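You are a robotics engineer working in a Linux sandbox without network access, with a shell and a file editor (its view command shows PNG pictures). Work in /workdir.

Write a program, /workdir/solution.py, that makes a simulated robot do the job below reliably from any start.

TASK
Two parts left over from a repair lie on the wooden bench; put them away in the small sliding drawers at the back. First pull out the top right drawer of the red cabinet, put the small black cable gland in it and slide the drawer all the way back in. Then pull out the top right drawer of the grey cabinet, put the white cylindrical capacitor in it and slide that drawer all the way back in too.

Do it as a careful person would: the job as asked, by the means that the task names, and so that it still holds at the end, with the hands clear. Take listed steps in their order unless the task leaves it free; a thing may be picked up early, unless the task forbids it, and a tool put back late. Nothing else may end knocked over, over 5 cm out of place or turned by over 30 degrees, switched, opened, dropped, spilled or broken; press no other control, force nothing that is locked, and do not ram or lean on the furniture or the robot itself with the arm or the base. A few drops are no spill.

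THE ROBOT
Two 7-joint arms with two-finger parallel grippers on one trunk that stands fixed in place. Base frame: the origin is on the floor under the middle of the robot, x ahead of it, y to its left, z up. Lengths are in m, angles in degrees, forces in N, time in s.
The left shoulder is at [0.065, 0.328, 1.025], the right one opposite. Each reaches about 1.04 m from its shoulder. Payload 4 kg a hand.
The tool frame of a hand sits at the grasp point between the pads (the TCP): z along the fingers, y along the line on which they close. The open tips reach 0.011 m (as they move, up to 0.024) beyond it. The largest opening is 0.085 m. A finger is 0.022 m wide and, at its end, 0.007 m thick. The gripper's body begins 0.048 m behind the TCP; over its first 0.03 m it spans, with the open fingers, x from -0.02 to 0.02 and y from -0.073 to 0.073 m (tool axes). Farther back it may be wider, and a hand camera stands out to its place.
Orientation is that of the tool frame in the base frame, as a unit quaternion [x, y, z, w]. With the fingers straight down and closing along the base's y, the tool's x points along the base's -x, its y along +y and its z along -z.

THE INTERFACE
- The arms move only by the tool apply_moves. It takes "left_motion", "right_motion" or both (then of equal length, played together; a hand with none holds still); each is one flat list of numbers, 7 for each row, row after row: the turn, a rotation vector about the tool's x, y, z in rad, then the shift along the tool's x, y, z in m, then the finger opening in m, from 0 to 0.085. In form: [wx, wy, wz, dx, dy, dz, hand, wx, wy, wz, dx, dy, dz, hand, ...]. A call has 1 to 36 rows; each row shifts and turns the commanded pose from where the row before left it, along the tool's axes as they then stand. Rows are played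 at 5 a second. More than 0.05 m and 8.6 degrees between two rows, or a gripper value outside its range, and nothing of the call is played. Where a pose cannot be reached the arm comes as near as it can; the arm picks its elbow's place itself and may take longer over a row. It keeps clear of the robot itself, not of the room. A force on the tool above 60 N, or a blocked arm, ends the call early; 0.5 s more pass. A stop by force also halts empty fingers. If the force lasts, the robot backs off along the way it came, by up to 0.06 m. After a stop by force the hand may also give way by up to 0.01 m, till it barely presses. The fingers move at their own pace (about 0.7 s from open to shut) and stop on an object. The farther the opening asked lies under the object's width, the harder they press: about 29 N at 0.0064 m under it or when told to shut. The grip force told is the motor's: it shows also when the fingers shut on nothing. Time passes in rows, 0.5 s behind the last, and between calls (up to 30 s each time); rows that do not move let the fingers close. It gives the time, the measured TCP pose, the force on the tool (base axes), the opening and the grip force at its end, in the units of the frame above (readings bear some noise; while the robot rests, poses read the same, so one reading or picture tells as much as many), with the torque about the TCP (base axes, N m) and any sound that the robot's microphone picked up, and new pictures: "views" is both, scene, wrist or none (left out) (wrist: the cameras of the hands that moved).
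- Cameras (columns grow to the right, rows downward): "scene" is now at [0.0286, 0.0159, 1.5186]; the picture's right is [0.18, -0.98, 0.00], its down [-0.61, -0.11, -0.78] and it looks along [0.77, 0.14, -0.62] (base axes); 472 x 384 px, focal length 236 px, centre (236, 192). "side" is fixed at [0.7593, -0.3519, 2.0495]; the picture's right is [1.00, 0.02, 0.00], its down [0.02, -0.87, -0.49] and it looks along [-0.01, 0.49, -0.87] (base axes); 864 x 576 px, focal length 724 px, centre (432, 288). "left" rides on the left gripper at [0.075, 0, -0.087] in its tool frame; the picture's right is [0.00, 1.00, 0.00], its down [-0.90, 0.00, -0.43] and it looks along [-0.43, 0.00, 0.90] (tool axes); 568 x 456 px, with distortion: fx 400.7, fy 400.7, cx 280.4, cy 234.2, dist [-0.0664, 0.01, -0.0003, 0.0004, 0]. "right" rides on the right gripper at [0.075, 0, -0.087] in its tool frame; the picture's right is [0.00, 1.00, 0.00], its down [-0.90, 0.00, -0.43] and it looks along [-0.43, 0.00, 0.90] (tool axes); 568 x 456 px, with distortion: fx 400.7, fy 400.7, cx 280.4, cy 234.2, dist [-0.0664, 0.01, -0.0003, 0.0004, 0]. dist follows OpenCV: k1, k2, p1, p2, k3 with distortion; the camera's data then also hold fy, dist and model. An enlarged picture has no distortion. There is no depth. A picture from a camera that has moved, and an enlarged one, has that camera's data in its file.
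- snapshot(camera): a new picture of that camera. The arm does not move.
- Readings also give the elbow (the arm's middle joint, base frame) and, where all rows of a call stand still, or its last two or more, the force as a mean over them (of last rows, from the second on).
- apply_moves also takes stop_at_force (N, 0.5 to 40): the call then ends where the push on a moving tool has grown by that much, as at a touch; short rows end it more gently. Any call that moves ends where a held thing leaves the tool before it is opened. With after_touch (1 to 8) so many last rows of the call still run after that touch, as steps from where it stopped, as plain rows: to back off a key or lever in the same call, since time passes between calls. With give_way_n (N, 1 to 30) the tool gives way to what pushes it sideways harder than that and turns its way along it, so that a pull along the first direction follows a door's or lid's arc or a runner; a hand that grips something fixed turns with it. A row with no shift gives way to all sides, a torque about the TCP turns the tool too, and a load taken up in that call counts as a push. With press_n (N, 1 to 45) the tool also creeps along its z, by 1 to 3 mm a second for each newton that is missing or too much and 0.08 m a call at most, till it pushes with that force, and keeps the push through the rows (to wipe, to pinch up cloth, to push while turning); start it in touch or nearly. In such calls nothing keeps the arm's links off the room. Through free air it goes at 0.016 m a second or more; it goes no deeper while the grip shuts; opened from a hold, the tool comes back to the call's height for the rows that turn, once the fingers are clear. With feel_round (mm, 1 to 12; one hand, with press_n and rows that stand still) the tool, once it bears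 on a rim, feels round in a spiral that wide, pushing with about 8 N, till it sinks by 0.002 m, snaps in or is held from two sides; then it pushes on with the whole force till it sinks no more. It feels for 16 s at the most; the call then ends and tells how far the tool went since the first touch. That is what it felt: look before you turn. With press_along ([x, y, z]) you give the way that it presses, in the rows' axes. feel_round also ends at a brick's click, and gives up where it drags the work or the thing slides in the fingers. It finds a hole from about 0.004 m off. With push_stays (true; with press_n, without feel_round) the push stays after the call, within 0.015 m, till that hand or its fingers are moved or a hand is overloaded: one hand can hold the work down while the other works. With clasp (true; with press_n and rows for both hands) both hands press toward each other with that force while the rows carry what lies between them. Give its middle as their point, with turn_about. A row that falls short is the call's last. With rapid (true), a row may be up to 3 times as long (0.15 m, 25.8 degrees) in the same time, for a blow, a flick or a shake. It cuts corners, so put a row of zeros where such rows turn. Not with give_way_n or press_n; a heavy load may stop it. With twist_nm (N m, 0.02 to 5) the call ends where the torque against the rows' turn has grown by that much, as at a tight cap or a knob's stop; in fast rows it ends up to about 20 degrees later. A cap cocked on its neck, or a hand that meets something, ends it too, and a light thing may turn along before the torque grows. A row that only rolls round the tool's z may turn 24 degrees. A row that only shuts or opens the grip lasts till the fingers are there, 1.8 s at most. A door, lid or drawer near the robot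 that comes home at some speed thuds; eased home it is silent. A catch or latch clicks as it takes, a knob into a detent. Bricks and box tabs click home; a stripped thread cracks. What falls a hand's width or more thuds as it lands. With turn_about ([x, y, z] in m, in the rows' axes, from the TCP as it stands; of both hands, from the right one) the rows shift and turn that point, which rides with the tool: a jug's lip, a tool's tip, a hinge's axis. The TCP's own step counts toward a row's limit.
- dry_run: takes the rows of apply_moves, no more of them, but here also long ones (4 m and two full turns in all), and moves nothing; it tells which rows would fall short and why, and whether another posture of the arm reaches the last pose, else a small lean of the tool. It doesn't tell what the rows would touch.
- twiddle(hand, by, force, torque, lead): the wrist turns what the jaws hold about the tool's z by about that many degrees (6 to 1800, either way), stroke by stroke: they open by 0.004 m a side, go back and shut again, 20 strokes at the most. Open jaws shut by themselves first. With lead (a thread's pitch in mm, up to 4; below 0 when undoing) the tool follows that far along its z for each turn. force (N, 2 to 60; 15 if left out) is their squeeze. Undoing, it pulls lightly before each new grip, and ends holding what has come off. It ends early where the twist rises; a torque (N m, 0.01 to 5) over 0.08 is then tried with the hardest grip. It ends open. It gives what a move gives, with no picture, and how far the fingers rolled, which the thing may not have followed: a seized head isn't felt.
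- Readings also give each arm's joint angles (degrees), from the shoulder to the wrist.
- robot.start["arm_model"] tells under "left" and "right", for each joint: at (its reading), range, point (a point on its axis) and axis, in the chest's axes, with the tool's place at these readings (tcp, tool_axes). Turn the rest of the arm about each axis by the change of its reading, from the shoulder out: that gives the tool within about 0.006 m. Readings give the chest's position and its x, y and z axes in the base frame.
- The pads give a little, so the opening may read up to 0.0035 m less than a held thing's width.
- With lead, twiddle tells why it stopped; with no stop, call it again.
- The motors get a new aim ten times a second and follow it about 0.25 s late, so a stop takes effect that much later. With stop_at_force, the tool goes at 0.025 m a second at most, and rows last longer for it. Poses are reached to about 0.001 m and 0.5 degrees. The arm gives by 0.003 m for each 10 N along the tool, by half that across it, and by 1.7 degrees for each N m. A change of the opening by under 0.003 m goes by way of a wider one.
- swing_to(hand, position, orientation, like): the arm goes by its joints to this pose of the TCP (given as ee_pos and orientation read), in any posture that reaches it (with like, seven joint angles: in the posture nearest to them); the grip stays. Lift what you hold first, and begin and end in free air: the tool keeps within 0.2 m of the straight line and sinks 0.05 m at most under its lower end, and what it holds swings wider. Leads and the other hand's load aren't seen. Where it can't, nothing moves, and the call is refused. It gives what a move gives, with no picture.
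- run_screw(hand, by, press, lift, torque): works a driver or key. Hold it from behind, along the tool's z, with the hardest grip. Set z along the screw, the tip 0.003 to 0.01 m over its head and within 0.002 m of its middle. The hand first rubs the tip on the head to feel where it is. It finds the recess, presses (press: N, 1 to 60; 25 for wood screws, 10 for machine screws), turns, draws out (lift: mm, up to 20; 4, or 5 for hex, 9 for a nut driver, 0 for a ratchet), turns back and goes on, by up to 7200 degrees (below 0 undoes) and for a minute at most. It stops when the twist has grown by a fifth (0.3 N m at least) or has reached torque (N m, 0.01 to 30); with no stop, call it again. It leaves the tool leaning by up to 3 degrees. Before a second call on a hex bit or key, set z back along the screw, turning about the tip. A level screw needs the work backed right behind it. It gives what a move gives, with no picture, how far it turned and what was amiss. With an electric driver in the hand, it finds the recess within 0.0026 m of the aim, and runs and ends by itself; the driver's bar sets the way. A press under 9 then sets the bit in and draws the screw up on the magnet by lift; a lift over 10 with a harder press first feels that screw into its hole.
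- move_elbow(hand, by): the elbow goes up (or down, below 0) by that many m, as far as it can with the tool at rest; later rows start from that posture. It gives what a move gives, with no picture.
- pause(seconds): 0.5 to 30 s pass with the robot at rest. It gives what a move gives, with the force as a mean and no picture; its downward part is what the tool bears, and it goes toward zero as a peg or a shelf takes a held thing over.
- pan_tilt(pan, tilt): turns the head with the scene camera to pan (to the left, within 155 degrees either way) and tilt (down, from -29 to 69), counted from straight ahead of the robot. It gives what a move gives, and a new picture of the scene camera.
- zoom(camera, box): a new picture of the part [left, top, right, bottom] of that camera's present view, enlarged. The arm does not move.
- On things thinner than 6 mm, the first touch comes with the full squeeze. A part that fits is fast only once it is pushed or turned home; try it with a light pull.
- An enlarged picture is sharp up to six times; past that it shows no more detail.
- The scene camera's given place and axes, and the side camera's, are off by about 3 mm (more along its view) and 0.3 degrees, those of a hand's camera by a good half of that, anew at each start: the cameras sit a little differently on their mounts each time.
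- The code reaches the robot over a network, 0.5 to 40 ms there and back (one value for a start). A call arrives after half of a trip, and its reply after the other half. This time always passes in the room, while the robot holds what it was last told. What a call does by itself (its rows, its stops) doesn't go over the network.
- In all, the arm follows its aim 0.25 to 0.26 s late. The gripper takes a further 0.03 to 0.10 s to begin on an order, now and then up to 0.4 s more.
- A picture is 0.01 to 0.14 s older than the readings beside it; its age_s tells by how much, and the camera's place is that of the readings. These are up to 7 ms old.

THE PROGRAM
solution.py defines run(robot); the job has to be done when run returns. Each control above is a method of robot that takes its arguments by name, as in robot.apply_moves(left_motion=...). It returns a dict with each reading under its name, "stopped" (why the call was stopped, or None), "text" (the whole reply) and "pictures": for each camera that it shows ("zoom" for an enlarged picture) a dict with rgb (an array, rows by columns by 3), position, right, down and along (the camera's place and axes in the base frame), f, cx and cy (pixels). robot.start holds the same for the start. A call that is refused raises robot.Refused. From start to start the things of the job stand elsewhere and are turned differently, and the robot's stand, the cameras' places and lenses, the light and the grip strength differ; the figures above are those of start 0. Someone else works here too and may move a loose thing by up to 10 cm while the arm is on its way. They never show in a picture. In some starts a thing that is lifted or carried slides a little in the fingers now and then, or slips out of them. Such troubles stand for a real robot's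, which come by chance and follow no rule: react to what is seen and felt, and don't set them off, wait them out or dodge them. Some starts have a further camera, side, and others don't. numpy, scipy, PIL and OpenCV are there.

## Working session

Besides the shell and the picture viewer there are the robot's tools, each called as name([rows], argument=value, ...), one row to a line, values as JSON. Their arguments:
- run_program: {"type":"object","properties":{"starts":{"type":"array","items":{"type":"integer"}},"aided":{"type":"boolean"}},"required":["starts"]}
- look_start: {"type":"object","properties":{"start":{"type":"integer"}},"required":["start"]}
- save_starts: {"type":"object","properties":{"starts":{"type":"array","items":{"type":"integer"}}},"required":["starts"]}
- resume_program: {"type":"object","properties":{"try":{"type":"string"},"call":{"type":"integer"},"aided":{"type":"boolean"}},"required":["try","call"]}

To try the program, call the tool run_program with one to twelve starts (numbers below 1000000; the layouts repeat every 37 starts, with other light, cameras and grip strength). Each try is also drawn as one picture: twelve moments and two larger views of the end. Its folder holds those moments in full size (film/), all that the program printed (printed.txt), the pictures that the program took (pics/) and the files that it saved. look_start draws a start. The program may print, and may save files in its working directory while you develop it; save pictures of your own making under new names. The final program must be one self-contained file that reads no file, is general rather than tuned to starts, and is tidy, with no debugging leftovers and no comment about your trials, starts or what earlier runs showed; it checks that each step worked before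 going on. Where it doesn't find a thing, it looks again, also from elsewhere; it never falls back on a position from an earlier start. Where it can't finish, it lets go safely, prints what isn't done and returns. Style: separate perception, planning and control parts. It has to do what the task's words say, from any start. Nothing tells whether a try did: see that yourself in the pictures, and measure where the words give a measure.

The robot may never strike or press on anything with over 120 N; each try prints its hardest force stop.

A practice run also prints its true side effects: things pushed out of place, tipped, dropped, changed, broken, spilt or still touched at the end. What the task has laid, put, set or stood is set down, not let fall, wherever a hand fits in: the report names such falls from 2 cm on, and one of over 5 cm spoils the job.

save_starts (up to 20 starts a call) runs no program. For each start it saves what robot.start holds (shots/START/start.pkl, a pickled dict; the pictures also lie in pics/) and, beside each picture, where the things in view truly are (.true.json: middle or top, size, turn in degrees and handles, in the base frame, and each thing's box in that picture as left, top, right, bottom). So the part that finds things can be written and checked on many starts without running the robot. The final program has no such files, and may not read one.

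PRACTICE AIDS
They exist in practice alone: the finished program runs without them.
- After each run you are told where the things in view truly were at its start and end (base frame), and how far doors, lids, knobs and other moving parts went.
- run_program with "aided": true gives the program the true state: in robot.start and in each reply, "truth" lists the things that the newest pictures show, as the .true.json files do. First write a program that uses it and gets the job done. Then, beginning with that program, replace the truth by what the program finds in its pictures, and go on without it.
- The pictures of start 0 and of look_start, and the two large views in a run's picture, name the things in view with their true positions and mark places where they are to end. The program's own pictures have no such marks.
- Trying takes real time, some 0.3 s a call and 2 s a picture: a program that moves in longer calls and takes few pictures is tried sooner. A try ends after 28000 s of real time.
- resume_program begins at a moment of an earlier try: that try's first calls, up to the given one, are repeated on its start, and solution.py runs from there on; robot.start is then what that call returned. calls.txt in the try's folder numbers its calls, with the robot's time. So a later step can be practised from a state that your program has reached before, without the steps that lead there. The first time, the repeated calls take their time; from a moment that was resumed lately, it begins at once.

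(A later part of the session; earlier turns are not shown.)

run_program(starts=[25,26,37,38,40,41,42,43,44,46,47,49], aided=true)

```text
start 25: the program ran to its end; ended at 338 s after 148 calls; force stops 0; side effects: none; picture: runs/016_start25/film.png
truly, at the start (base frame, m): third top right small parts cabinet drawer middle [0.785, -0.205, 1.098], slid to 0.0 (shut 0.0, open 0.125); cable gland middle [0.349, 0.029, 0.867], turned 107.0 degrees; second top right small parts cabinet drawer middle [0.785, 0.225, 1.098], slid to 0.0 (shut 0.0, open 0.125); capacitor middle [0.339, -0.091, 0.881], turned -159.0 degrees; second top right small parts cabinet drawer inside top [0.787, 0.225, 1.081], turned -90.0 degrees; returned pump middle [0.342, -0.354, 0.99], turned -78.0 degrees; returned pump middle [0.308, -0.497, 0.99], turned -105.0 degrees; ear defenders middle [0.54, 0.4, 0.891], turned -90.0 degrees; safety goggles middle [0.55, -0.4, 0.887], turned -80.0 degrees; wire brush middle [0.32, 0.65, 0.87], turned -5.0 degrees; oil can middle [0.5, -0.62, 0.943], turned -90.0 degrees; second top third small parts cabinet drawer middle [0.785, 0.322, 1.098], slid to 0.0 (shut 0.0, open 0.125); fourth top left small parts cabinet drawer middle [0.785, -0.344, 1.098], slid to 0.0 (shut 0.0, open 0.125); second top second small parts cabinet drawer middle [0.785, 0.419, 1.098], slid to 0.0 (shut 0.0, open 0.125); second second third small parts cabinet drawer middle [0.785, 0.322, 1.025], slid to 0.0 (shut 0.0, open 0.125); fourth second left small parts cabinet drawer middle [0.785, -0.344, 1.025], slid to 0.0 (shut 0.0, open 0.125)
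truly, at the end (base frame, m): third top right small parts cabinet drawer middle [0.785, -0.205, 1.098], slid to -0.0 (shut 0.0, open 0.125); cable gland middle [0.778, -0.206, 1.098], turned 154.0 degrees; third top right small parts cabinet drawer inside top [0.787, -0.205, 1.081], turned -90.0 degrees; second top right small parts cabinet drawer middle [0.785, 0.225, 1.098], slid to -0.0 (shut 0.0, open 0.125); capacitor middle [0.77, 0.225, 1.096], turned 90.0 degrees; second top right small parts cabinet drawer inside top [0.787, 0.225, 1.081], turned -90.0 degrees
truly, parts that move: third top right small parts cabinet drawer slides from 0 (shut) to 125 (open) mm: 0 at the start, 0 to 124.8 on the way, -0 at the end; second top right small parts cabinet drawer slides from 0 (shut) to 125 (open) mm: 0 at the start, 0 to 124.8 on the way, -0 at the end; second top third small parts cabinet drawer slides from 0 (shut) to 125 (open) mm: 0 at the start, 0 to 0 on the way, 0 at the end; fourth top left small parts cabinet drawer slides from 0 (shut) to 125 (open) mm: 0 at the start, 0 to 0 on the way, 0 at the end; second top second small parts cabinet drawer slides from 0 (shut) to 125 (open) mm: 0 at the start, 0 to 0 on the way, 0 at the end; second second third small parts cabinet drawer slides from 0 (shut) to 125 (open) mm: 0 at the start, 0 to 0 on the way, 0 at the end; fourth second left small parts cabinet drawer slides from 0 (shut) to 125 (open) mm: 0 at the start, 0 to 0 on the way, 0 at the end; fourth top second small parts cabinet drawer slides from 0 (shut) to 125 (open) mm: 0 at the start, 0 to 0 on the way, 0 at the end
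Both parts are put away, and both drawers are shut.

start 26: the program ran to its end; ended at 336 s after 145 calls; force stops 0; side effects: none; picture: runs/016_start26/film.png
truly, at the start (base frame, m): third top right small parts cabinet drawer middle [0.785, -0.205, 1.098], slid to 0.0 (shut 0.0, open 0.125); cable gland middle [0.38, 0.08, 0.867], turned -11.0 degrees; third top right small parts cabinet drawer inside top [0.786, -0.205, 1.081], turned -90.0 degrees; second top right small parts cabinet drawer middle [0.785, 0.225, 1.098], slid to 0.0 (shut 0.0, open 0.125); capacitor middle [0.337, -0.073, 0.881], turned -180.0 degrees; second top right small parts cabinet drawer inside top [0.786, 0.225, 1.081], turned -90.0 degrees; returned pump middle [0.343, -0.354, 0.99], turned -78.0 degrees; returned pump middle [0.308, -0.497, 0.99], turned -105.0 degrees; safety goggles middle [0.55, -0.4, 0.887], turned -80.0 degrees; ear defenders middle [0.615, 0.4, 0.891], turned -90.0 degrees; wire brush middle [0.32, 0.65, 0.87], turned -5.0 degrees; oil can middle [0.5, -0.62, 0.943], turned -90.0 degrees; fourth top left small parts cabinet drawer middle [0.785, -0.344, 1.098], slid to 0.0 (shut 0.0, open 0.125); second top third small parts cabinet drawer middle [0.785, 0.322, 1.098], slid to 0.0 (shut 0.0, open 0.125); second top second small parts cabinet drawer middle [0.785, 0.419, 1.098], slid to 0.0 (shut 0.0, open 0.125); fourth second left small parts cabinet drawer middle [0.785, -0.344, 1.025], slid to 0.0 (shut 0.0, open 0.125)
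truly, at the end (base frame, m): third top right small parts cabinet drawer middle [0.785, -0.205, 1.098], slid to -0.0 (shut 0.0, open 0.125); cable gland middle [0.776, -0.207, 1.098], turned -15.0 degrees; third top right small parts cabinet drawer inside top [0.787, -0.205, 1.081], turned -90.0 degrees; second top right small parts cabinet drawer middle [0.785, 0.225, 1.098], slid to -0.0 (shut 0.0, open 0.125); capacitor middle [0.778, 0.233, 1.096], turned 88.0 degrees; second top right small parts cabinet drawer inside top [0.787, 0.225, 1.081], turned -90.0 degrees
truly, parts that move: third top right small parts cabinet drawer slides from 0 (shut) to 125 (open) mm: 0 at the start, 0 to 124.8 on the way, -0 at the end; second top right small parts cabinet drawer slides from 0 (shut) to 125 (open) mm: 0 at the start, 0 to 124.8 on the way, -0 at the end; fourth top left small parts cabinet drawer slides from 0 (shut) to 125 (open) mm: 0 at the start, 0 to 0 on the way, 0 at the end; second top third small parts cabinet drawer slides from 0 (shut) to 125 (open) mm: 0 at the start, 0 to 0 on the way, 0 at the end; second top second small parts cabinet drawer slides from 0 (shut) to 125 (open) mm: 0 at the start, 0 to 0 on the way, 0 at the end; fourth second left small parts cabinet drawer slides from 0 (shut) to 125 (open) mm: 0 at the start, 0 to 0 on the way, 0 at the end; fourth top second small parts cabinet drawer slides from 0 (shut) to 125 (open) mm: 0 at the start, 0 to 0 on the way, 0 at the end; fourth second second small parts cabinet drawer slides from 0 (shut) to 125 (open) mm: 0 at the start, 0 to 0 on the way, 0 at the end
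Both parts are put away, and both drawers are shut.

start 37: the program ran to its end; ended at 300 s after 137 calls; force stops 0; side effects: none; picture: runs/016_start37/film.png
truly, at the start (base frame, m): third top right small parts cabinet drawer middle [1.035, -0.155, 1.098], slid to 0.0 (shut 0.0, open 0.125); cable gland middle [0.623, 0.221, 0.867], turned -157.0 degrees; third top right small parts cabinet drawer inside top [1.037, -0.155, 1.081], turned -90.0 degrees; second top right small parts cabinet drawer middle [1.035, 0.275, 1.098], slid to 0.0 (shut 0.0, open 0.125); capacitor middle [0.561, -0.02, 0.881], turned 109.0 degrees; returned pump middle [0.558, -0.447, 0.99], turned -105.0 degrees; returned pump middle [0.59, -0.304, 0.99], turned -70.0 degrees
truly, at the end (base frame, m): third top right small parts cabinet drawer middle [1.035, -0.155, 1.098], slid to -0.0 (shut 0.0, open 0.125); cable gland middle [1.048, -0.163, 1.098], turned -171.0 degrees; third top right small parts cabinet drawer inside top [1.037, -0.155, 1.081], turned -90.0 degrees; second top right small parts cabinet drawer middle [1.035, 0.275, 1.098], slid to -0.0 (shut 0.0, open 0.125); capacitor middle [1.01, 0.269, 1.096], turned 94.0 degrees; second top right small parts cabinet drawer inside top [1.037, 0.275, 1.081], turned -90.0 degrees
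truly, parts that move: third top right small parts cabinet drawer slides from 0 (shut) to 125 (open) mm: 0 at the start, 0 to 124.8 on the way, -0 at the end; second top right small parts cabinet drawer slides from 0 (shut) to 125 (open) mm: 0 at the start, 0 to 124.8 on the way, -0 at the end; fourth top third small parts cabinet drawer slides from 0 (shut) to 125 (open) mm: 0 at the start, 0 to 0 on the way, 0 at the end; fourth top second small parts cabinet drawer slides from 0 (shut) to 125 (open) mm: 0 at the start, 0 to 0 on the way, 0 at the end; fourth top right small parts cabinet drawer slides from 0 (shut) to 125 (open) mm: 0 at the start, 0 to 0 on the way, 0 at the end; fourth top left small parts cabinet drawer slides from 0 (shut) to 125 (open) mm: 0 at the start, 0 to 0 on the way, 0 at the end; fourth second third small parts cabinet drawer slides from 0 (shut) to 125 (open) mm: 0 at the start, 0 to 0 on the way, 0 at the end; fourth second second small parts cabinet drawer slides from 0 (shut) to 125 (open) mm: 0 at the start, 0 to 0 on the way, 0 at the end
Both parts are put away, and both drawers are shut.

start 38: the program ran to its end; ended at 334 s after 144 calls; force stops 0; side effects: none; picture: runs/016_start38/film.png
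truly, at the start (base frame, m): third top right small parts cabinet drawer middle [0.785, -0.205, 1.098], slid to 0.0 (shut 0.0, open 0.125); cable gland middle [0.495, 0.015, 0.867], turned -95.0 degrees; second top right small parts cabinet drawer middle [0.785, 0.225, 1.098], slid to 0.0 (shut 0.0, open 0.125); capacitor middle [0.217, -0.088, 0.881], turned 173.0 degrees; second top right small parts cabinet drawer inside top [0.787, 0.225, 1.081], turned -90.0 degrees; returned pump middle [0.343, -0.355, 0.99], turned -77.0 degrees; returned pump middle [0.308, -0.497, 0.99], turned -105.0 degrees; ear defenders middle [0.55, 0.4, 0.891], turned -90.0 degrees; safety goggles middle [0.55, -0.4, 0.887], turned -80.0 degrees; wire brush middle [0.32, 0.65, 0.87], turned -5.0 degrees; oil can middle [0.5, -0.62, 0.943], turned -90.0 degrees; fourth top left small parts cabinet drawer middle [0.785, -0.344, 1.098], slid to 0.0 (shut 0.0, open 0.125); second top third small parts cabinet drawer middle [0.785, 0.322, 1.098], slid to 0.0 (shut 0.0, open 0.125); second top second small parts cabinet drawer middle [0.785, 0.419, 1.098], slid to 0.0 (shut 0.0, open 0.125); fourth second left small parts cabinet drawer middle [0.785, -0.344, 1.025], slid to 0.0 (shut 0.0, open 0.125); second second third small parts cabinet drawer middle [0.785, 0.322, 1.025], slid to 0.0 (shut 0.0, open 0.125)
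truly, at the end (base frame, m): third top right small parts cabinet drawer middle [0.785, -0.205, 1.098], slid to -0.0 (shut 0.0, open 0.125); cable gland middle [0.777, -0.208, 1.098], turned -78.0 degrees; third top right small parts cabinet drawer inside top [0.787, -0.205, 1.081], turned -90.0 degrees; second top right small parts cabinet drawer middle [0.785, 0.225, 1.098], slid to -0.0 (shut 0.0, open 0.125); capacitor middle [0.782, 0.224, 1.096], turned 90.0 degrees; second top right small parts cabinet drawer inside top [0.787, 0.225, 1.081], turned -90.0 degrees
truly, parts that move: third top right small parts cabinet drawer slides from 0 (shut) to 125 (open) mm: 0 at the start, 0 to 124.8 on the way, -0 at the end; second top right small parts cabinet drawer slides from 0 (shut) to 125 (open) mm: 0 at the start, 0 to 124.8 on the way, -0 at the end; fourth top left small parts cabinet drawer slides from 0 (shut) to 125 (open) mm: 0 at the start, 0 to 0 on the way, 0 at the end; second top third small parts cabinet drawer slides from 0 (shut) to 125 (open) mm: 0 at the start, 0 to 0 on the way, 0 at the end; second top second small parts cabinet drawer slides from 0 (shut) to 125 (open) mm: 0 at the start, 0 to 0 on the way, 0 at the end; fourth second left small parts cabinet drawer slides from 0 (shut) to 125 (open) mm: 0 at the start, 0 to 0 on the way, 0 at the end; second second third small parts cabinet drawer slides from 0 (shut) to 125 (open) mm: 0 at the start, 0 to 0 on the way, 0 at the end; fourth top second small parts cabinet drawer slides from 0 (shut) to 125 (open) mm: 0 at the start, 0 to 0 on the way, 0 at the end
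Both parts are put away, and both drawers are shut.

start 40: the program ran to its end; ended at 479 s after 197 calls; force stops 0; side effects: none; picture: runs/016_start40/film.png
truly, at the start (base frame, m): third top right small parts cabinet drawer middle [0.985, -0.205, 1.098], slid to 0.0 (shut 0.0, open 0.125); cable gland middle [0.511, 0.14, 0.867], turned 45.0 degrees; third top right small parts cabinet drawer inside top [0.987, -0.205, 1.081], turned -90.0 degrees; second top right small parts cabinet drawer middle [0.985, 0.225, 1.098], slid to 0.0 (shut 0.0, open 0.125); capacitor middle [0.691, -0.108, 0.881], turned -136.0 degrees; returned pump middle [0.54, -0.354, 0.99], turned -70.0 degrees; returned pump middle [0.508, -0.497, 0.99], turned -105.0 degrees; safety goggles middle [0.75, -0.4, 0.887], turned -80.0 degrees; wire brush middle [0.52, 0.65, 0.87], turned -5.0 degrees; ear defenders middle [0.78, 0.357, 0.891], turned -90.0 degrees
truly, at the end (base frame, m): third top right small parts cabinet drawer middle [0.985, -0.205, 1.098], slid to -0.0 (shut 0.0, open 0.125); cable gland middle [0.985, -0.205, 1.09], turned -3.0 degrees; third top right small parts cabinet drawer inside top [0.987, -0.205, 1.081], turned -90.0 degrees; second top right small parts cabinet drawer middle [0.985, 0.225, 1.098], slid to -0.0 (shut 0.0, open 0.125); capacitor middle [0.97, 0.231, 1.096], turned -92.0 degrees; second top right small parts cabinet drawer inside top [0.987, 0.225, 1.081], turned -90.0 degrees
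truly, parts that move: third top right small parts cabinet drawer slides from 0 (shut) to 125 (open) mm: 0 at the start, 0 to 124.8 on the way, -0 at the end; second top right small parts cabinet drawer slides from 0 (shut) to 125 (open) mm: 0 at the start, 0 to 124.8 on the way, -0 at the end; fourth top second small parts cabinet drawer slides from 0 (shut) to 125 (open) mm: 0 at the start, 0 to 0 on the way, 0 at the end; fourth top left small parts cabinet drawer slides from 0 (shut) to 125 (open) mm: 0 at the start, 0 to 0 on the way, 0 at the end; fourth top third small parts cabinet drawer slides from 0 (shut) to 125 (open) mm: 0 at the start, 0 to 0 on the way, 0 at the end; fourth second second small parts cabinet drawer slides from 0 (shut) to 125 (open) mm: 0 at the start, 0 to 0 on the way, 0 at the end; fourth top right small parts cabinet drawer slides from 0 (shut) to 125 (open) mm: 0 at the start, 0 to 0 on the way, 0 at the end; fourth second left small parts cabinet drawer slides from 0 (shut) to 125 (open) mm: 0 at the start, 0 to 0 on the way, 0 at the end
Trying again: the cable gland slipped out of the fingers.
Both parts are put away, and both drawers are shut.

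start 41: the program ran to its end; ended at 328 s after 141 calls; force stops 0; side effects: none; picture: runs/016_start41/film.png
truly, at the start (base frame, m): third top right small parts cabinet drawer middle [0.551, -0.842, 1.098], slid to 0.0 (shut 0.0, open 0.125); cable gland middle [0.494, -0.248, 0.867], turned 106.0 degrees; second top right small parts cabinet drawer middle [0.855, -0.538, 1.098], slid to 0.0 (shut 0.0, open 0.125); capacitor middle [0.247, -0.387, 0.881], turned 83.0 degrees; returned pump middle [0.131, -0.632, 0.99], turned -115.0 degrees
truly, at the end (base frame, m): third top right small parts cabinet drawer middle [0.551, -0.842, 1.098], slid to -0.0 (shut 0.0, open 0.125); cable gland middle [0.553, -0.843, 1.098], turned -3.0 degrees; second top right small parts cabinet drawer middle [0.855, -0.538, 1.098], slid to -0.0 (shut 0.0, open 0.125); capacitor middle [0.844, -0.522, 1.096], turned 43.0 degrees; second top right small parts cabinet drawer inside top [0.856, -0.539, 1.081], turned -135.0 degrees; returned pump middle [0.008, -0.71, 0.99], turned -150.0 degrees; oil can middle [0.057, -0.933, 0.943], turned -135.0 degrees; fourth top right small parts cabinet drawer middle [0.247, -1.146, 1.098], slid to 0.0 (shut 0.0, open 0.125); fourth top third small parts cabinet drawer middle [0.316, -1.077, 1.098], slid to 0.0 (shut 0.0, open 0.125); fourth second right small parts cabinet drawer middle [0.247, -1.146, 1.025], slid to 0.0 (shut 0.0, open 0.125)
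truly, parts that move: third top right small parts cabinet drawer slides from 0 (shut) to 125 (open) mm: 0 at the start, 0 to 124.8 on the way, -0 at the end; second top right small parts cabinet drawer slides from 0 (shut) to 125 (open) mm: 0 at the start, 0 to 124.8 on the way, -0 at the end; third top second small parts cabinet drawer slides from 0 (shut) to 125 (open) mm: 0 at the start, 0 to 0 on the way, 0 at the end; third top left small parts cabinet drawer slides from 0 (shut) to 125 (open) mm: 0 at the start, 0 to 0 on the way, 0 at the end; third top third small parts cabinet drawer slides from 0 (shut) to 125 (open) mm: 0 at the start, 0 to 0 on the way, 0 at the end; third second second small parts cabinet drawer slides from 0 (shut) to 125 (open) mm: 0 at the start, 0 to 0 on the way, 0 at the end; third second third small parts cabinet drawer slides from 0 (shut) to 125 (open) mm: 0 at the start, 0 to 0 on the way, 0 at the end; third second right small parts cabinet drawer slides from 0 (shut) to 125 (open) mm: 0 at the start, 0 to 0 on the way, 0 at the end
Both parts are put away, and both drawers are shut.

start 42: the program ran to its end; ended at 322 s after 139 calls; force stops 0; side effects: none; picture: runs/016_start42/film.png
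truly, at the start (base frame, m): third top right small parts cabinet drawer middle [0.885, -0.105, 1.098], slid to 0.0 (shut 0.0, open 0.125); cable gland middle [0.527, 0.153, 0.867], turned -74.0 degrees; third top right small parts cabinet drawer inside top [0.887, -0.105, 1.081], turned -90.0 degrees; second top right small parts cabinet drawer middle [0.885, 0.325, 1.098], slid to 0.0 (shut 0.0, open 0.125); capacitor middle [0.381, -0.002, 0.881], turned 55.0 degrees; second top right small parts cabinet drawer inside top [0.887, 0.325, 1.081], turned -90.0 degrees; returned pump middle [0.408, -0.397, 0.99], turned -105.0 degrees; returned pump middle [0.44, -0.254, 0.99], turned -70.0 degrees; ear defenders middle [0.586, 0.5, 0.891], turned -90.0 degrees; safety goggles middle [0.65, -0.3, 0.887], turned -80.0 degrees; oil can middle [0.6, -0.52, 0.943], turned -90.0 degrees
truly, at the end (base frame, m): third top right small parts cabinet drawer middle [0.885, -0.105, 1.098], slid to -0.0 (shut 0.0, open 0.125); cable gland middle [0.888, -0.106, 1.098], turned -88.0 degrees; second top right small parts cabinet drawer middle [0.885, 0.325, 1.098], slid to -0.0 (shut 0.0, open 0.125); capacitor middle [0.903, 0.325, 1.096], turned 90.0 degrees; second top right small parts cabinet drawer inside top [0.887, 0.325, 1.081], turned -90.0 degrees
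truly, parts that move: third top right small parts cabinet drawer slides from 0 (shut) to 125 (open) mm: 0 at the start, 0 to 124.8 on the way, -0 at the end; second top right small parts cabinet drawer slides from 0 (shut) to 125 (open) mm: 0 at the start, 0 to 124.8 on the way, -0 at the end; fourth top third small parts cabinet drawer slides from 0 (shut) to 125 (open) mm: 0 at the start, 0 to 0 on the way, 0 at the end; fourth top second small parts cabinet drawer slides from 0 (shut) to 125 (open) mm: 0 at the start, 0 to 0 on the way, 0 at the end; fourth top right small parts cabinet drawer slides from 0 (shut) to 125 (open) mm: 0 at the start, 0 to 0 on the way, 0 at the end; fourth top left small parts cabinet drawer slides from 0 (shut) to 125 (open) mm: 0 at the start, 0 to 0 on the way, 0 at the end; fourth second third small parts cabinet drawer slides from 0 (shut) to 125 (open) mm: 0 at the start, 0 to 0 on the way, 0 at the end; fourth second second small parts cabinet drawer slides from 0 (shut) to 125 (open) mm: 0 at the start, 0 to 0 on the way, 0 at the end
Both parts are put away, and both drawers are shut.

start 43: the program ran to its end; ended at 327 s after 140 calls; force stops 0; side effects: none; picture: runs/016_start43/film.png
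truly, at the start (base frame, m): third top right small parts cabinet drawer middle [0.586, -0.877, 1.098], slid to 0.0 (shut 0.0, open 0.125); cable gland middle [0.511, -0.364, 0.867], turned 1.0 degrees; second top right small parts cabinet drawer middle [0.891, -0.573, 1.098], slid to 0.0 (shut 0.0, open 0.125); capacitor middle [0.298, -0.546, 0.881], turned -108.0 degrees; second top right small parts cabinet drawer inside top [0.892, -0.574, 1.081], turned -135.0 degrees; returned pump middle [0.167, -0.667, 0.99], turned -115.0 degrees
truly, at the end (base frame, m): third top right small parts cabinet drawer middle [0.586, -0.877, 1.098], slid to -0.0 (shut 0.0, open 0.125); cable gland middle [0.588, -0.877, 1.098], turned -80.0 degrees; second top right small parts cabinet drawer middle [0.891, -0.573, 1.098], slid to -0.0 (shut 0.0, open 0.125); capacitor middle [0.881, -0.557, 1.096], turned 44.0 degrees; second top right small parts cabinet drawer inside top [0.892, -0.574, 1.081], turned -135.0 degrees; returned pump middle [0.043, -0.746, 0.99], turned -150.0 degrees; oil can middle [0.092, -0.969, 0.943], turned -135.0 degrees
truly, parts that move: third top right small parts cabinet drawer slides from 0 (shut) to 125 (open) mm: 0 at the start, 0 to 124.8 on the way, -0 at the end; second top right small parts cabinet drawer slides from 0 (shut) to 125 (open) mm: 0 at the start, 0 to 124.8 on the way, -0 at the end; third top second small parts cabinet drawer slides from 0 (shut) to 125 (open) mm: 0 at the start, 0 to 0 on the way, 0 at the end; third top third small parts cabinet drawer slides from 0 (shut) to 125 (open) mm: 0 at the start, 0 to 0 on the way, 0 at the end; third second third small parts cabinet drawer slides from 0 (shut) to 125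 (open) mm: 0 at the start, 0 to 0 on the way, 0 at the end; third second right small parts cabinet drawer slides from 0 (shut) to 125 (open) mm: 0 at the start, 0 to 0 on the way, 0 at the end; fourth top left small parts cabinet drawer slides from 0 (shut) to 125 (open) mm: 0 at the start, 0 to 0 on the way, 0 at the end; third second second small parts cabinet drawer slides from 0 (shut) to 125 (open) mm: 0 at the start, 0 to 0 on the way, 0 at the end
Both parts are put away, and both drawers are shut.

start 44: the program ran to its end; ended at 464 s after 193 calls; force stops 0; side effects: none; picture: runs/016_start44/film.png
truly, at the start (base frame, m): third top right small parts cabinet drawer middle [0.835, -0.255, 1.098], slid to 0.0 (shut 0.0, open 0.125); cable gland middle [0.455, -0.013, 0.867], turned 129.0 degrees; third top right small parts cabinet drawer inside top [0.837, -0.255, 1.081], turned -90.0 degrees; second top right small parts cabinet drawer middle [0.835, 0.175, 1.098], slid to 0.0 (shut 0.0, open 0.125); capacitor middle [0.501, -0.088, 0.881], turned -154.0 degrees; second top right small parts cabinet drawer inside top [0.837, 0.175, 1.081], turned -90.0 degrees; returned pump middle [0.39, -0.404, 0.99], turned -70.0 degrees; returned pump middle [0.358, -0.547, 0.99], turned -105.0 degrees; ear defenders middle [0.63, 0.389, 0.891], turned -90.0 degrees; safety goggles middle [0.6, -0.45, 0.887], turned -80.0 degrees; wire brush middle [0.37, 0.6, 0.87], turned -5.0 degrees
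truly, at the end (base frame, m): third top right small parts cabinet drawer middle [0.835, -0.255, 1.098], slid to -0.0 (shut 0.0, open 0.125); cable gland middle [0.825, -0.257, 1.098], turned 169.0 degrees; third top right small parts cabinet drawer inside top [0.837, -0.255, 1.081], turned -90.0 degrees; second top right small parts cabinet drawer middle [0.835, 0.175, 1.098], slid to -0.0 (shut 0.0, open 0.125); capacitor middle [0.822, 0.187, 1.096], turned 91.0 degrees; second top right small parts cabinet drawer inside top [0.837, 0.175, 1.081], turned -90.0 degrees
truly, parts that move: third top right small parts cabinet drawer slides from 0 (shut) to 125 (open) mm: 0 at the start, 0 to 124.8 on the way, -0 at the end; second top right small parts cabinet drawer slides from 0 (shut) to 125 (open) mm: 0 at the start, 0 to 124.8 on the way, -0 at the end; second top left small parts cabinet drawer slides from 0 (shut) to 125 (open) mm: 0 at the start, 0 to 0 on the way, 0 at the end; second top second small parts cabinet drawer slides from 0 (shut) to 125 (open) mm: 0 at the start, 0 to 0 on the way, 0 at the end; fourth top left small parts cabinet drawer slides from 0 (shut) to 125 (open) mm: 0 at the start, 0 to 0 on the way, 0 at the end; fourth top second small parts cabinet drawer slides from 0 (shut) to 125 (open) mm: 0 at the start, 0 to 0 on the way, 0 at the end; fourth top third small parts cabinet drawer slides from 0 (shut) to 125 (open) mm: 0 at the start, 0 to 0 on the way, 0 at the end; fourth top right small parts cabinet drawer slides from 0 (shut) to 125 (open) mm: 0 at the start, 0 to 0 on the way, 0 at the end
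Trying again: the capacitor slipped out of the fingers.
Both parts are put away, and both drawers are shut.

start 46: the program ran to its end; ended at 333 s after 145 calls; force stops 0; side effects: none; picture: runs/016_start46/film.png
truly, at the start (base frame, m): third top right small parts cabinet drawer middle [0.835, -0.255, 1.098], slid to 0.0 (shut 0.0, open 0.125); cable gland middle [0.404, 0.115, 0.867], turned -19.0 degrees; third top right small parts cabinet drawer inside top [0.837, -0.255, 1.081], turned -90.0 degrees; second top right small parts cabinet drawer middle [0.835, 0.175, 1.098], slid to 0.0 (shut 0.0, open 0.125); capacitor middle [0.306, -0.108, 0.881], turned -64.0 degrees; returned pump middle [0.39, -0.404, 0.99], turned -70.0 degrees; returned pump middle [0.358, -0.547, 0.99], turned -105.0 degrees; ear defenders middle [0.552, 0.35, 0.891], turned -90.0 degrees; safety goggles middle [0.6, -0.45, 0.887], turned -80.0 degrees; wire brush middle [0.37, 0.6, 0.87], turned -5.0 degrees
truly, at the end (base frame, m): third top right small parts cabinet drawer middle [0.835, -0.255, 1.098], slid to -0.0 (shut 0.0, open 0.125); cable gland middle [0.828, -0.256, 1.098], turned -15.0 degrees; third top right small parts cabinet drawer inside top [0.837, -0.255, 1.081], turned -90.0 degrees; second top right small parts cabinet drawer middle [0.835, 0.175, 1.098], slid to -0.0 (shut 0.0, open 0.125); capacitor middle [0.826, 0.176, 1.096], turned -92.0 degrees; second top right small parts cabinet drawer inside top [0.837, 0.175, 1.081], turned -90.0 degrees
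truly, parts that move: third top right small parts cabinet drawer slides from 0 (shut) to 125 (open) mm: 0 at the start, 0 to 124.8 on the way, -0 at the end; second top right small parts cabinet drawer slides from 0 (shut) to 125 (open) mm: 0 at the start, 0 to 124.8 on the way, -0 at the end; fourth top second small parts cabinet drawer slides from 0 (shut) to 125 (open) mm: 0 at the start, 0 to 0 on the way, 0 at the end; fourth top left small parts cabinet drawer slides from 0 (shut) to 125 (open) mm: 0 at the start, 0 to 0 on the way, 0 at the end; fourth top right small parts cabinet drawer slides from 0 (shut) to 125 (open) mm: 0 at the start, 0 to 0 on the way, 0 at the end; fourth top third small parts cabinet drawer slides from 0 (shut) to 125 (open) mm: 0 at the start, 0 to 0 on the way, 0 at the end; fourth second right small parts cabinet drawer slides from 0 (shut) to 125 (open) mm: 0 at the start, 0 to 0 on the way, 0 at the end; fourth second third small parts cabinet drawer slides from 0 (shut) to 125 (open) mm: 0 at the start, 0 to 0 on the way, 0 at the end
Both parts are put away, and both drawers are shut.

start 47: the program ran to its end; ended at 309 s after 134 calls; force stops 0; side effects: none; picture: runs/016_start47/film.png
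truly, at the start (base frame, m): third top right small parts cabinet drawer middle [0.985, -0.205, 1.098], slid to 0.0 (shut 0.0, open 0.125); cable gland middle [0.569, 0.113, 0.867], turned 61.0 degrees; third top right small parts cabinet drawer inside top [0.987, -0.205, 1.081], turned -90.0 degrees; second top right small parts cabinet drawer middle [0.985, 0.225, 1.098], slid to 0.0 (shut 0.0, open 0.125); capacitor middle [0.506, -0.171, 0.881], turned 3.0 degrees; second top right small parts cabinet drawer inside top [0.987, 0.225, 1.081], turned -90.0 degrees; returned pump middle [0.54, -0.354, 0.99], turned -70.0 degrees; returned pump middle [0.508, -0.497, 0.99], turned -105.0 degrees; ear defenders middle [0.714, 0.4, 0.891], turned -90.0 degrees; safety goggles middle [0.75, -0.4, 0.887], turned -80.0 degrees; wire brush middle [0.52, 0.65, 0.87], turned -5.0 degrees
truly, at the end (base frame, m): third top right small parts cabinet drawer middle [0.985, -0.205, 1.098], slid to -0.0 (shut 0.0, open 0.125); cable gland middle [0.984, -0.205, 1.098], turned 11.0 degrees; third top right small parts cabinet drawer inside top [0.987, -0.205, 1.081], turned -90.0 degrees; second top right small parts cabinet drawer middle [0.985, 0.225, 1.098], slid to -0.0 (shut 0.0, open 0.125); capacitor middle [0.966, 0.223, 1.096], turned 92.0 degrees
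truly, parts that move: third top right small parts cabinet drawer slides from 0 (shut) to 125 (open) mm: 0 at the start, 0 to 124.8 on the way, -0 at the end; second top right small parts cabinet drawer slides from 0 (shut) to 125 (open) mm: 0 at the start, 0 to 124.8 on the way, -0 at the end; third top third small parts cabinet drawer slides from 0 (shut) to 125 (open) mm: 0 at the start, 0 to 0 on the way, 0 at the end; third second right small parts cabinet drawer slides from 0 (shut) to 125 (open) mm: 0 at the start, 0 to 0 on the way, 0 at the end; fourth top left small parts cabinet drawer slides from 0 (shut) to 125 (open) mm: 0 at the start, 0 to 0 on the way, 0 at the end; third second third small parts cabinet drawer slides from 0 (shut) to 125 (open) mm: 0 at the start, 0 to 0 on the way, 0 at the end; third top second small parts cabinet drawer slides from 0 (shut) to 125 (open) mm: 0 at the start, 0 to 0 on the way, 0 at the end; fourth second left small parts cabinet drawer slides from 0 (shut) to 125 (open) mm: 0 at the start, 0 to 0 on the way, 0 at the end
Both parts are put away, and both drawers are shut.

start 49: the program ran to its end; ended at 338 s after 150 calls; force stops 0; side effects: none; picture: runs/016_start49/film.png
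truly, at the start (base frame, m): third top right small parts cabinet drawer middle [0.835, -0.255, 1.098], slid to 0.0 (shut 0.0, open 0.125); cable gland middle [0.329, 0.112, 0.867], turned -161.0 degrees; third top right small parts cabinet drawer inside top [0.837, -0.255, 1.081], turned -90.0 degrees; second top right small parts cabinet drawer middle [0.835, 0.175, 1.098], slid to 0.0 (shut 0.0, open 0.125); capacitor middle [0.396, -0.148, 0.881], turned 170.0 degrees; second top right small parts cabinet drawer inside top [0.837, 0.175, 1.081], turned -90.0 degrees; returned pump middle [0.39, -0.404, 0.99], turned -70.0 degrees; returned pump middle [0.358, -0.547, 0.99], turned -105.0 degrees; safety goggles middle [0.6, -0.45, 0.887], turned -80.0 degrees; ear defenders middle [0.63, 0.419, 0.891], turned -90.0 degrees; wire brush middle [0.37, 0.6, 0.87], turned -5.0 degrees
truly, at the end (base frame, m): third top right small parts cabinet drawer middle [0.835, -0.255, 1.098], slid to -0.0 (shut 0.0, open 0.125); cable gland middle [0.827, -0.256, 1.098], turned 93.0 degrees; third top right small parts cabinet drawer inside top [0.837, -0.255, 1.081], turned -90.0 degrees; second top right small parts cabinet drawer middle [0.835, 0.175, 1.098], slid to -0.0 (shut 0.0, open 0.125); capacitor middle [0.826, 0.173, 1.096], turned 93.0 degrees; second top right small parts cabinet drawer inside top [0.837, 0.175, 1.081], turned -90.0 degrees
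truly, parts that move: third top right small parts cabinet drawer slides from 0 (shut) to 125 (open) mm: 0 at the start, 0 to 124.8 on the way, -0 at the end; second top right small parts cabinet drawer slides from 0 (shut) to 125 (open) mm: 0 at the start, 0 to 124.8 on the way, -0 at the end; fourth top second small parts cabinet drawer slides from 0 (shut) to 125 (open) mm: 0 at the start, 0 to 0 on the way, 0 at the end; fourth top left small parts cabinet drawer slides from 0 (shut) to 125 (open) mm: 0 at the start, 0 to 0 on the way, 0 at the end; fourth top right small parts cabinet drawer slides from 0 (shut) to 125 (open) mm: 0 at the start, 0 to 0 on the way, 0 at the end; fourth top third small parts cabinet drawer slides from 0 (shut) to 125 (open) mm: 0 at the start, 0 to 0 on the way, 0 at the end; fourth second right small parts cabinet drawer slides from 0 (shut) to 125 (open) mm: 0 at the start, 0 to 0 on the way, 0 at the end; third top third small parts cabinet drawer slides from 0 (shut) to 125 (open) mm: 0 at the start, 0 to 0 on the way, 0 at the end
refused swing_to
refused swing_to
Both parts are put away, and both drawers are shut.
```

```bash
cd /workdir; ls; ls dev; cat dev/build.sh; wc -l dev/[0-3]*.py
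```

```text
__pycache__
data
dev
pics
runs
shots
solution.py
start0
tab.py
0_head.py
1a_picture.py
1b_cabinets.py
1c_bench.py
1d_eyes.py
2_plan.py
3_control.py
aided.py
build.sh
cam.py
drop.py
ds.py
e1.py
e10.py
e2.py
e3.py
e4.py
e5.py
e6.py
e7.py
e8.py
e9.py
ed.py
lib0.py
old
sheet.py
survey_only.py
t1.py
t10.py
t11.py
t12.py
t13.py
t14.py
t15.py
t16.py
t17.py
t18.py
t19.py
t2.py
t20.py
t21.py
t22.py
t23.py
t24.py
t3.py
t4.py
t5.py
t6.py
t7.py
t8.py
t9.py
tplan.py
tr.sh
tr2.sh
trace.py
unused.py
#!/bin/bash
cd /workdir/dev; cat 0_head.py 1a_picture.py 1b_cabinets.py 1c_bench.py 1d_eyes.py 2_plan.py 3_control.py "$@" > ../solution.py; python3 -m py_compile ../solution.py && python3 -m pyflakes ../solution.py 2>/dev/null; wc -l ../solution.py
  181 dev/0_head.py
   70 dev/1a_picture.py
   98 dev/1b_cabinets.py
  205 dev/1c_bench.py
   73 dev/1d_eyes.py
  476 dev/2_plan.py
  542 dev/3_control.py
 1645 total
```

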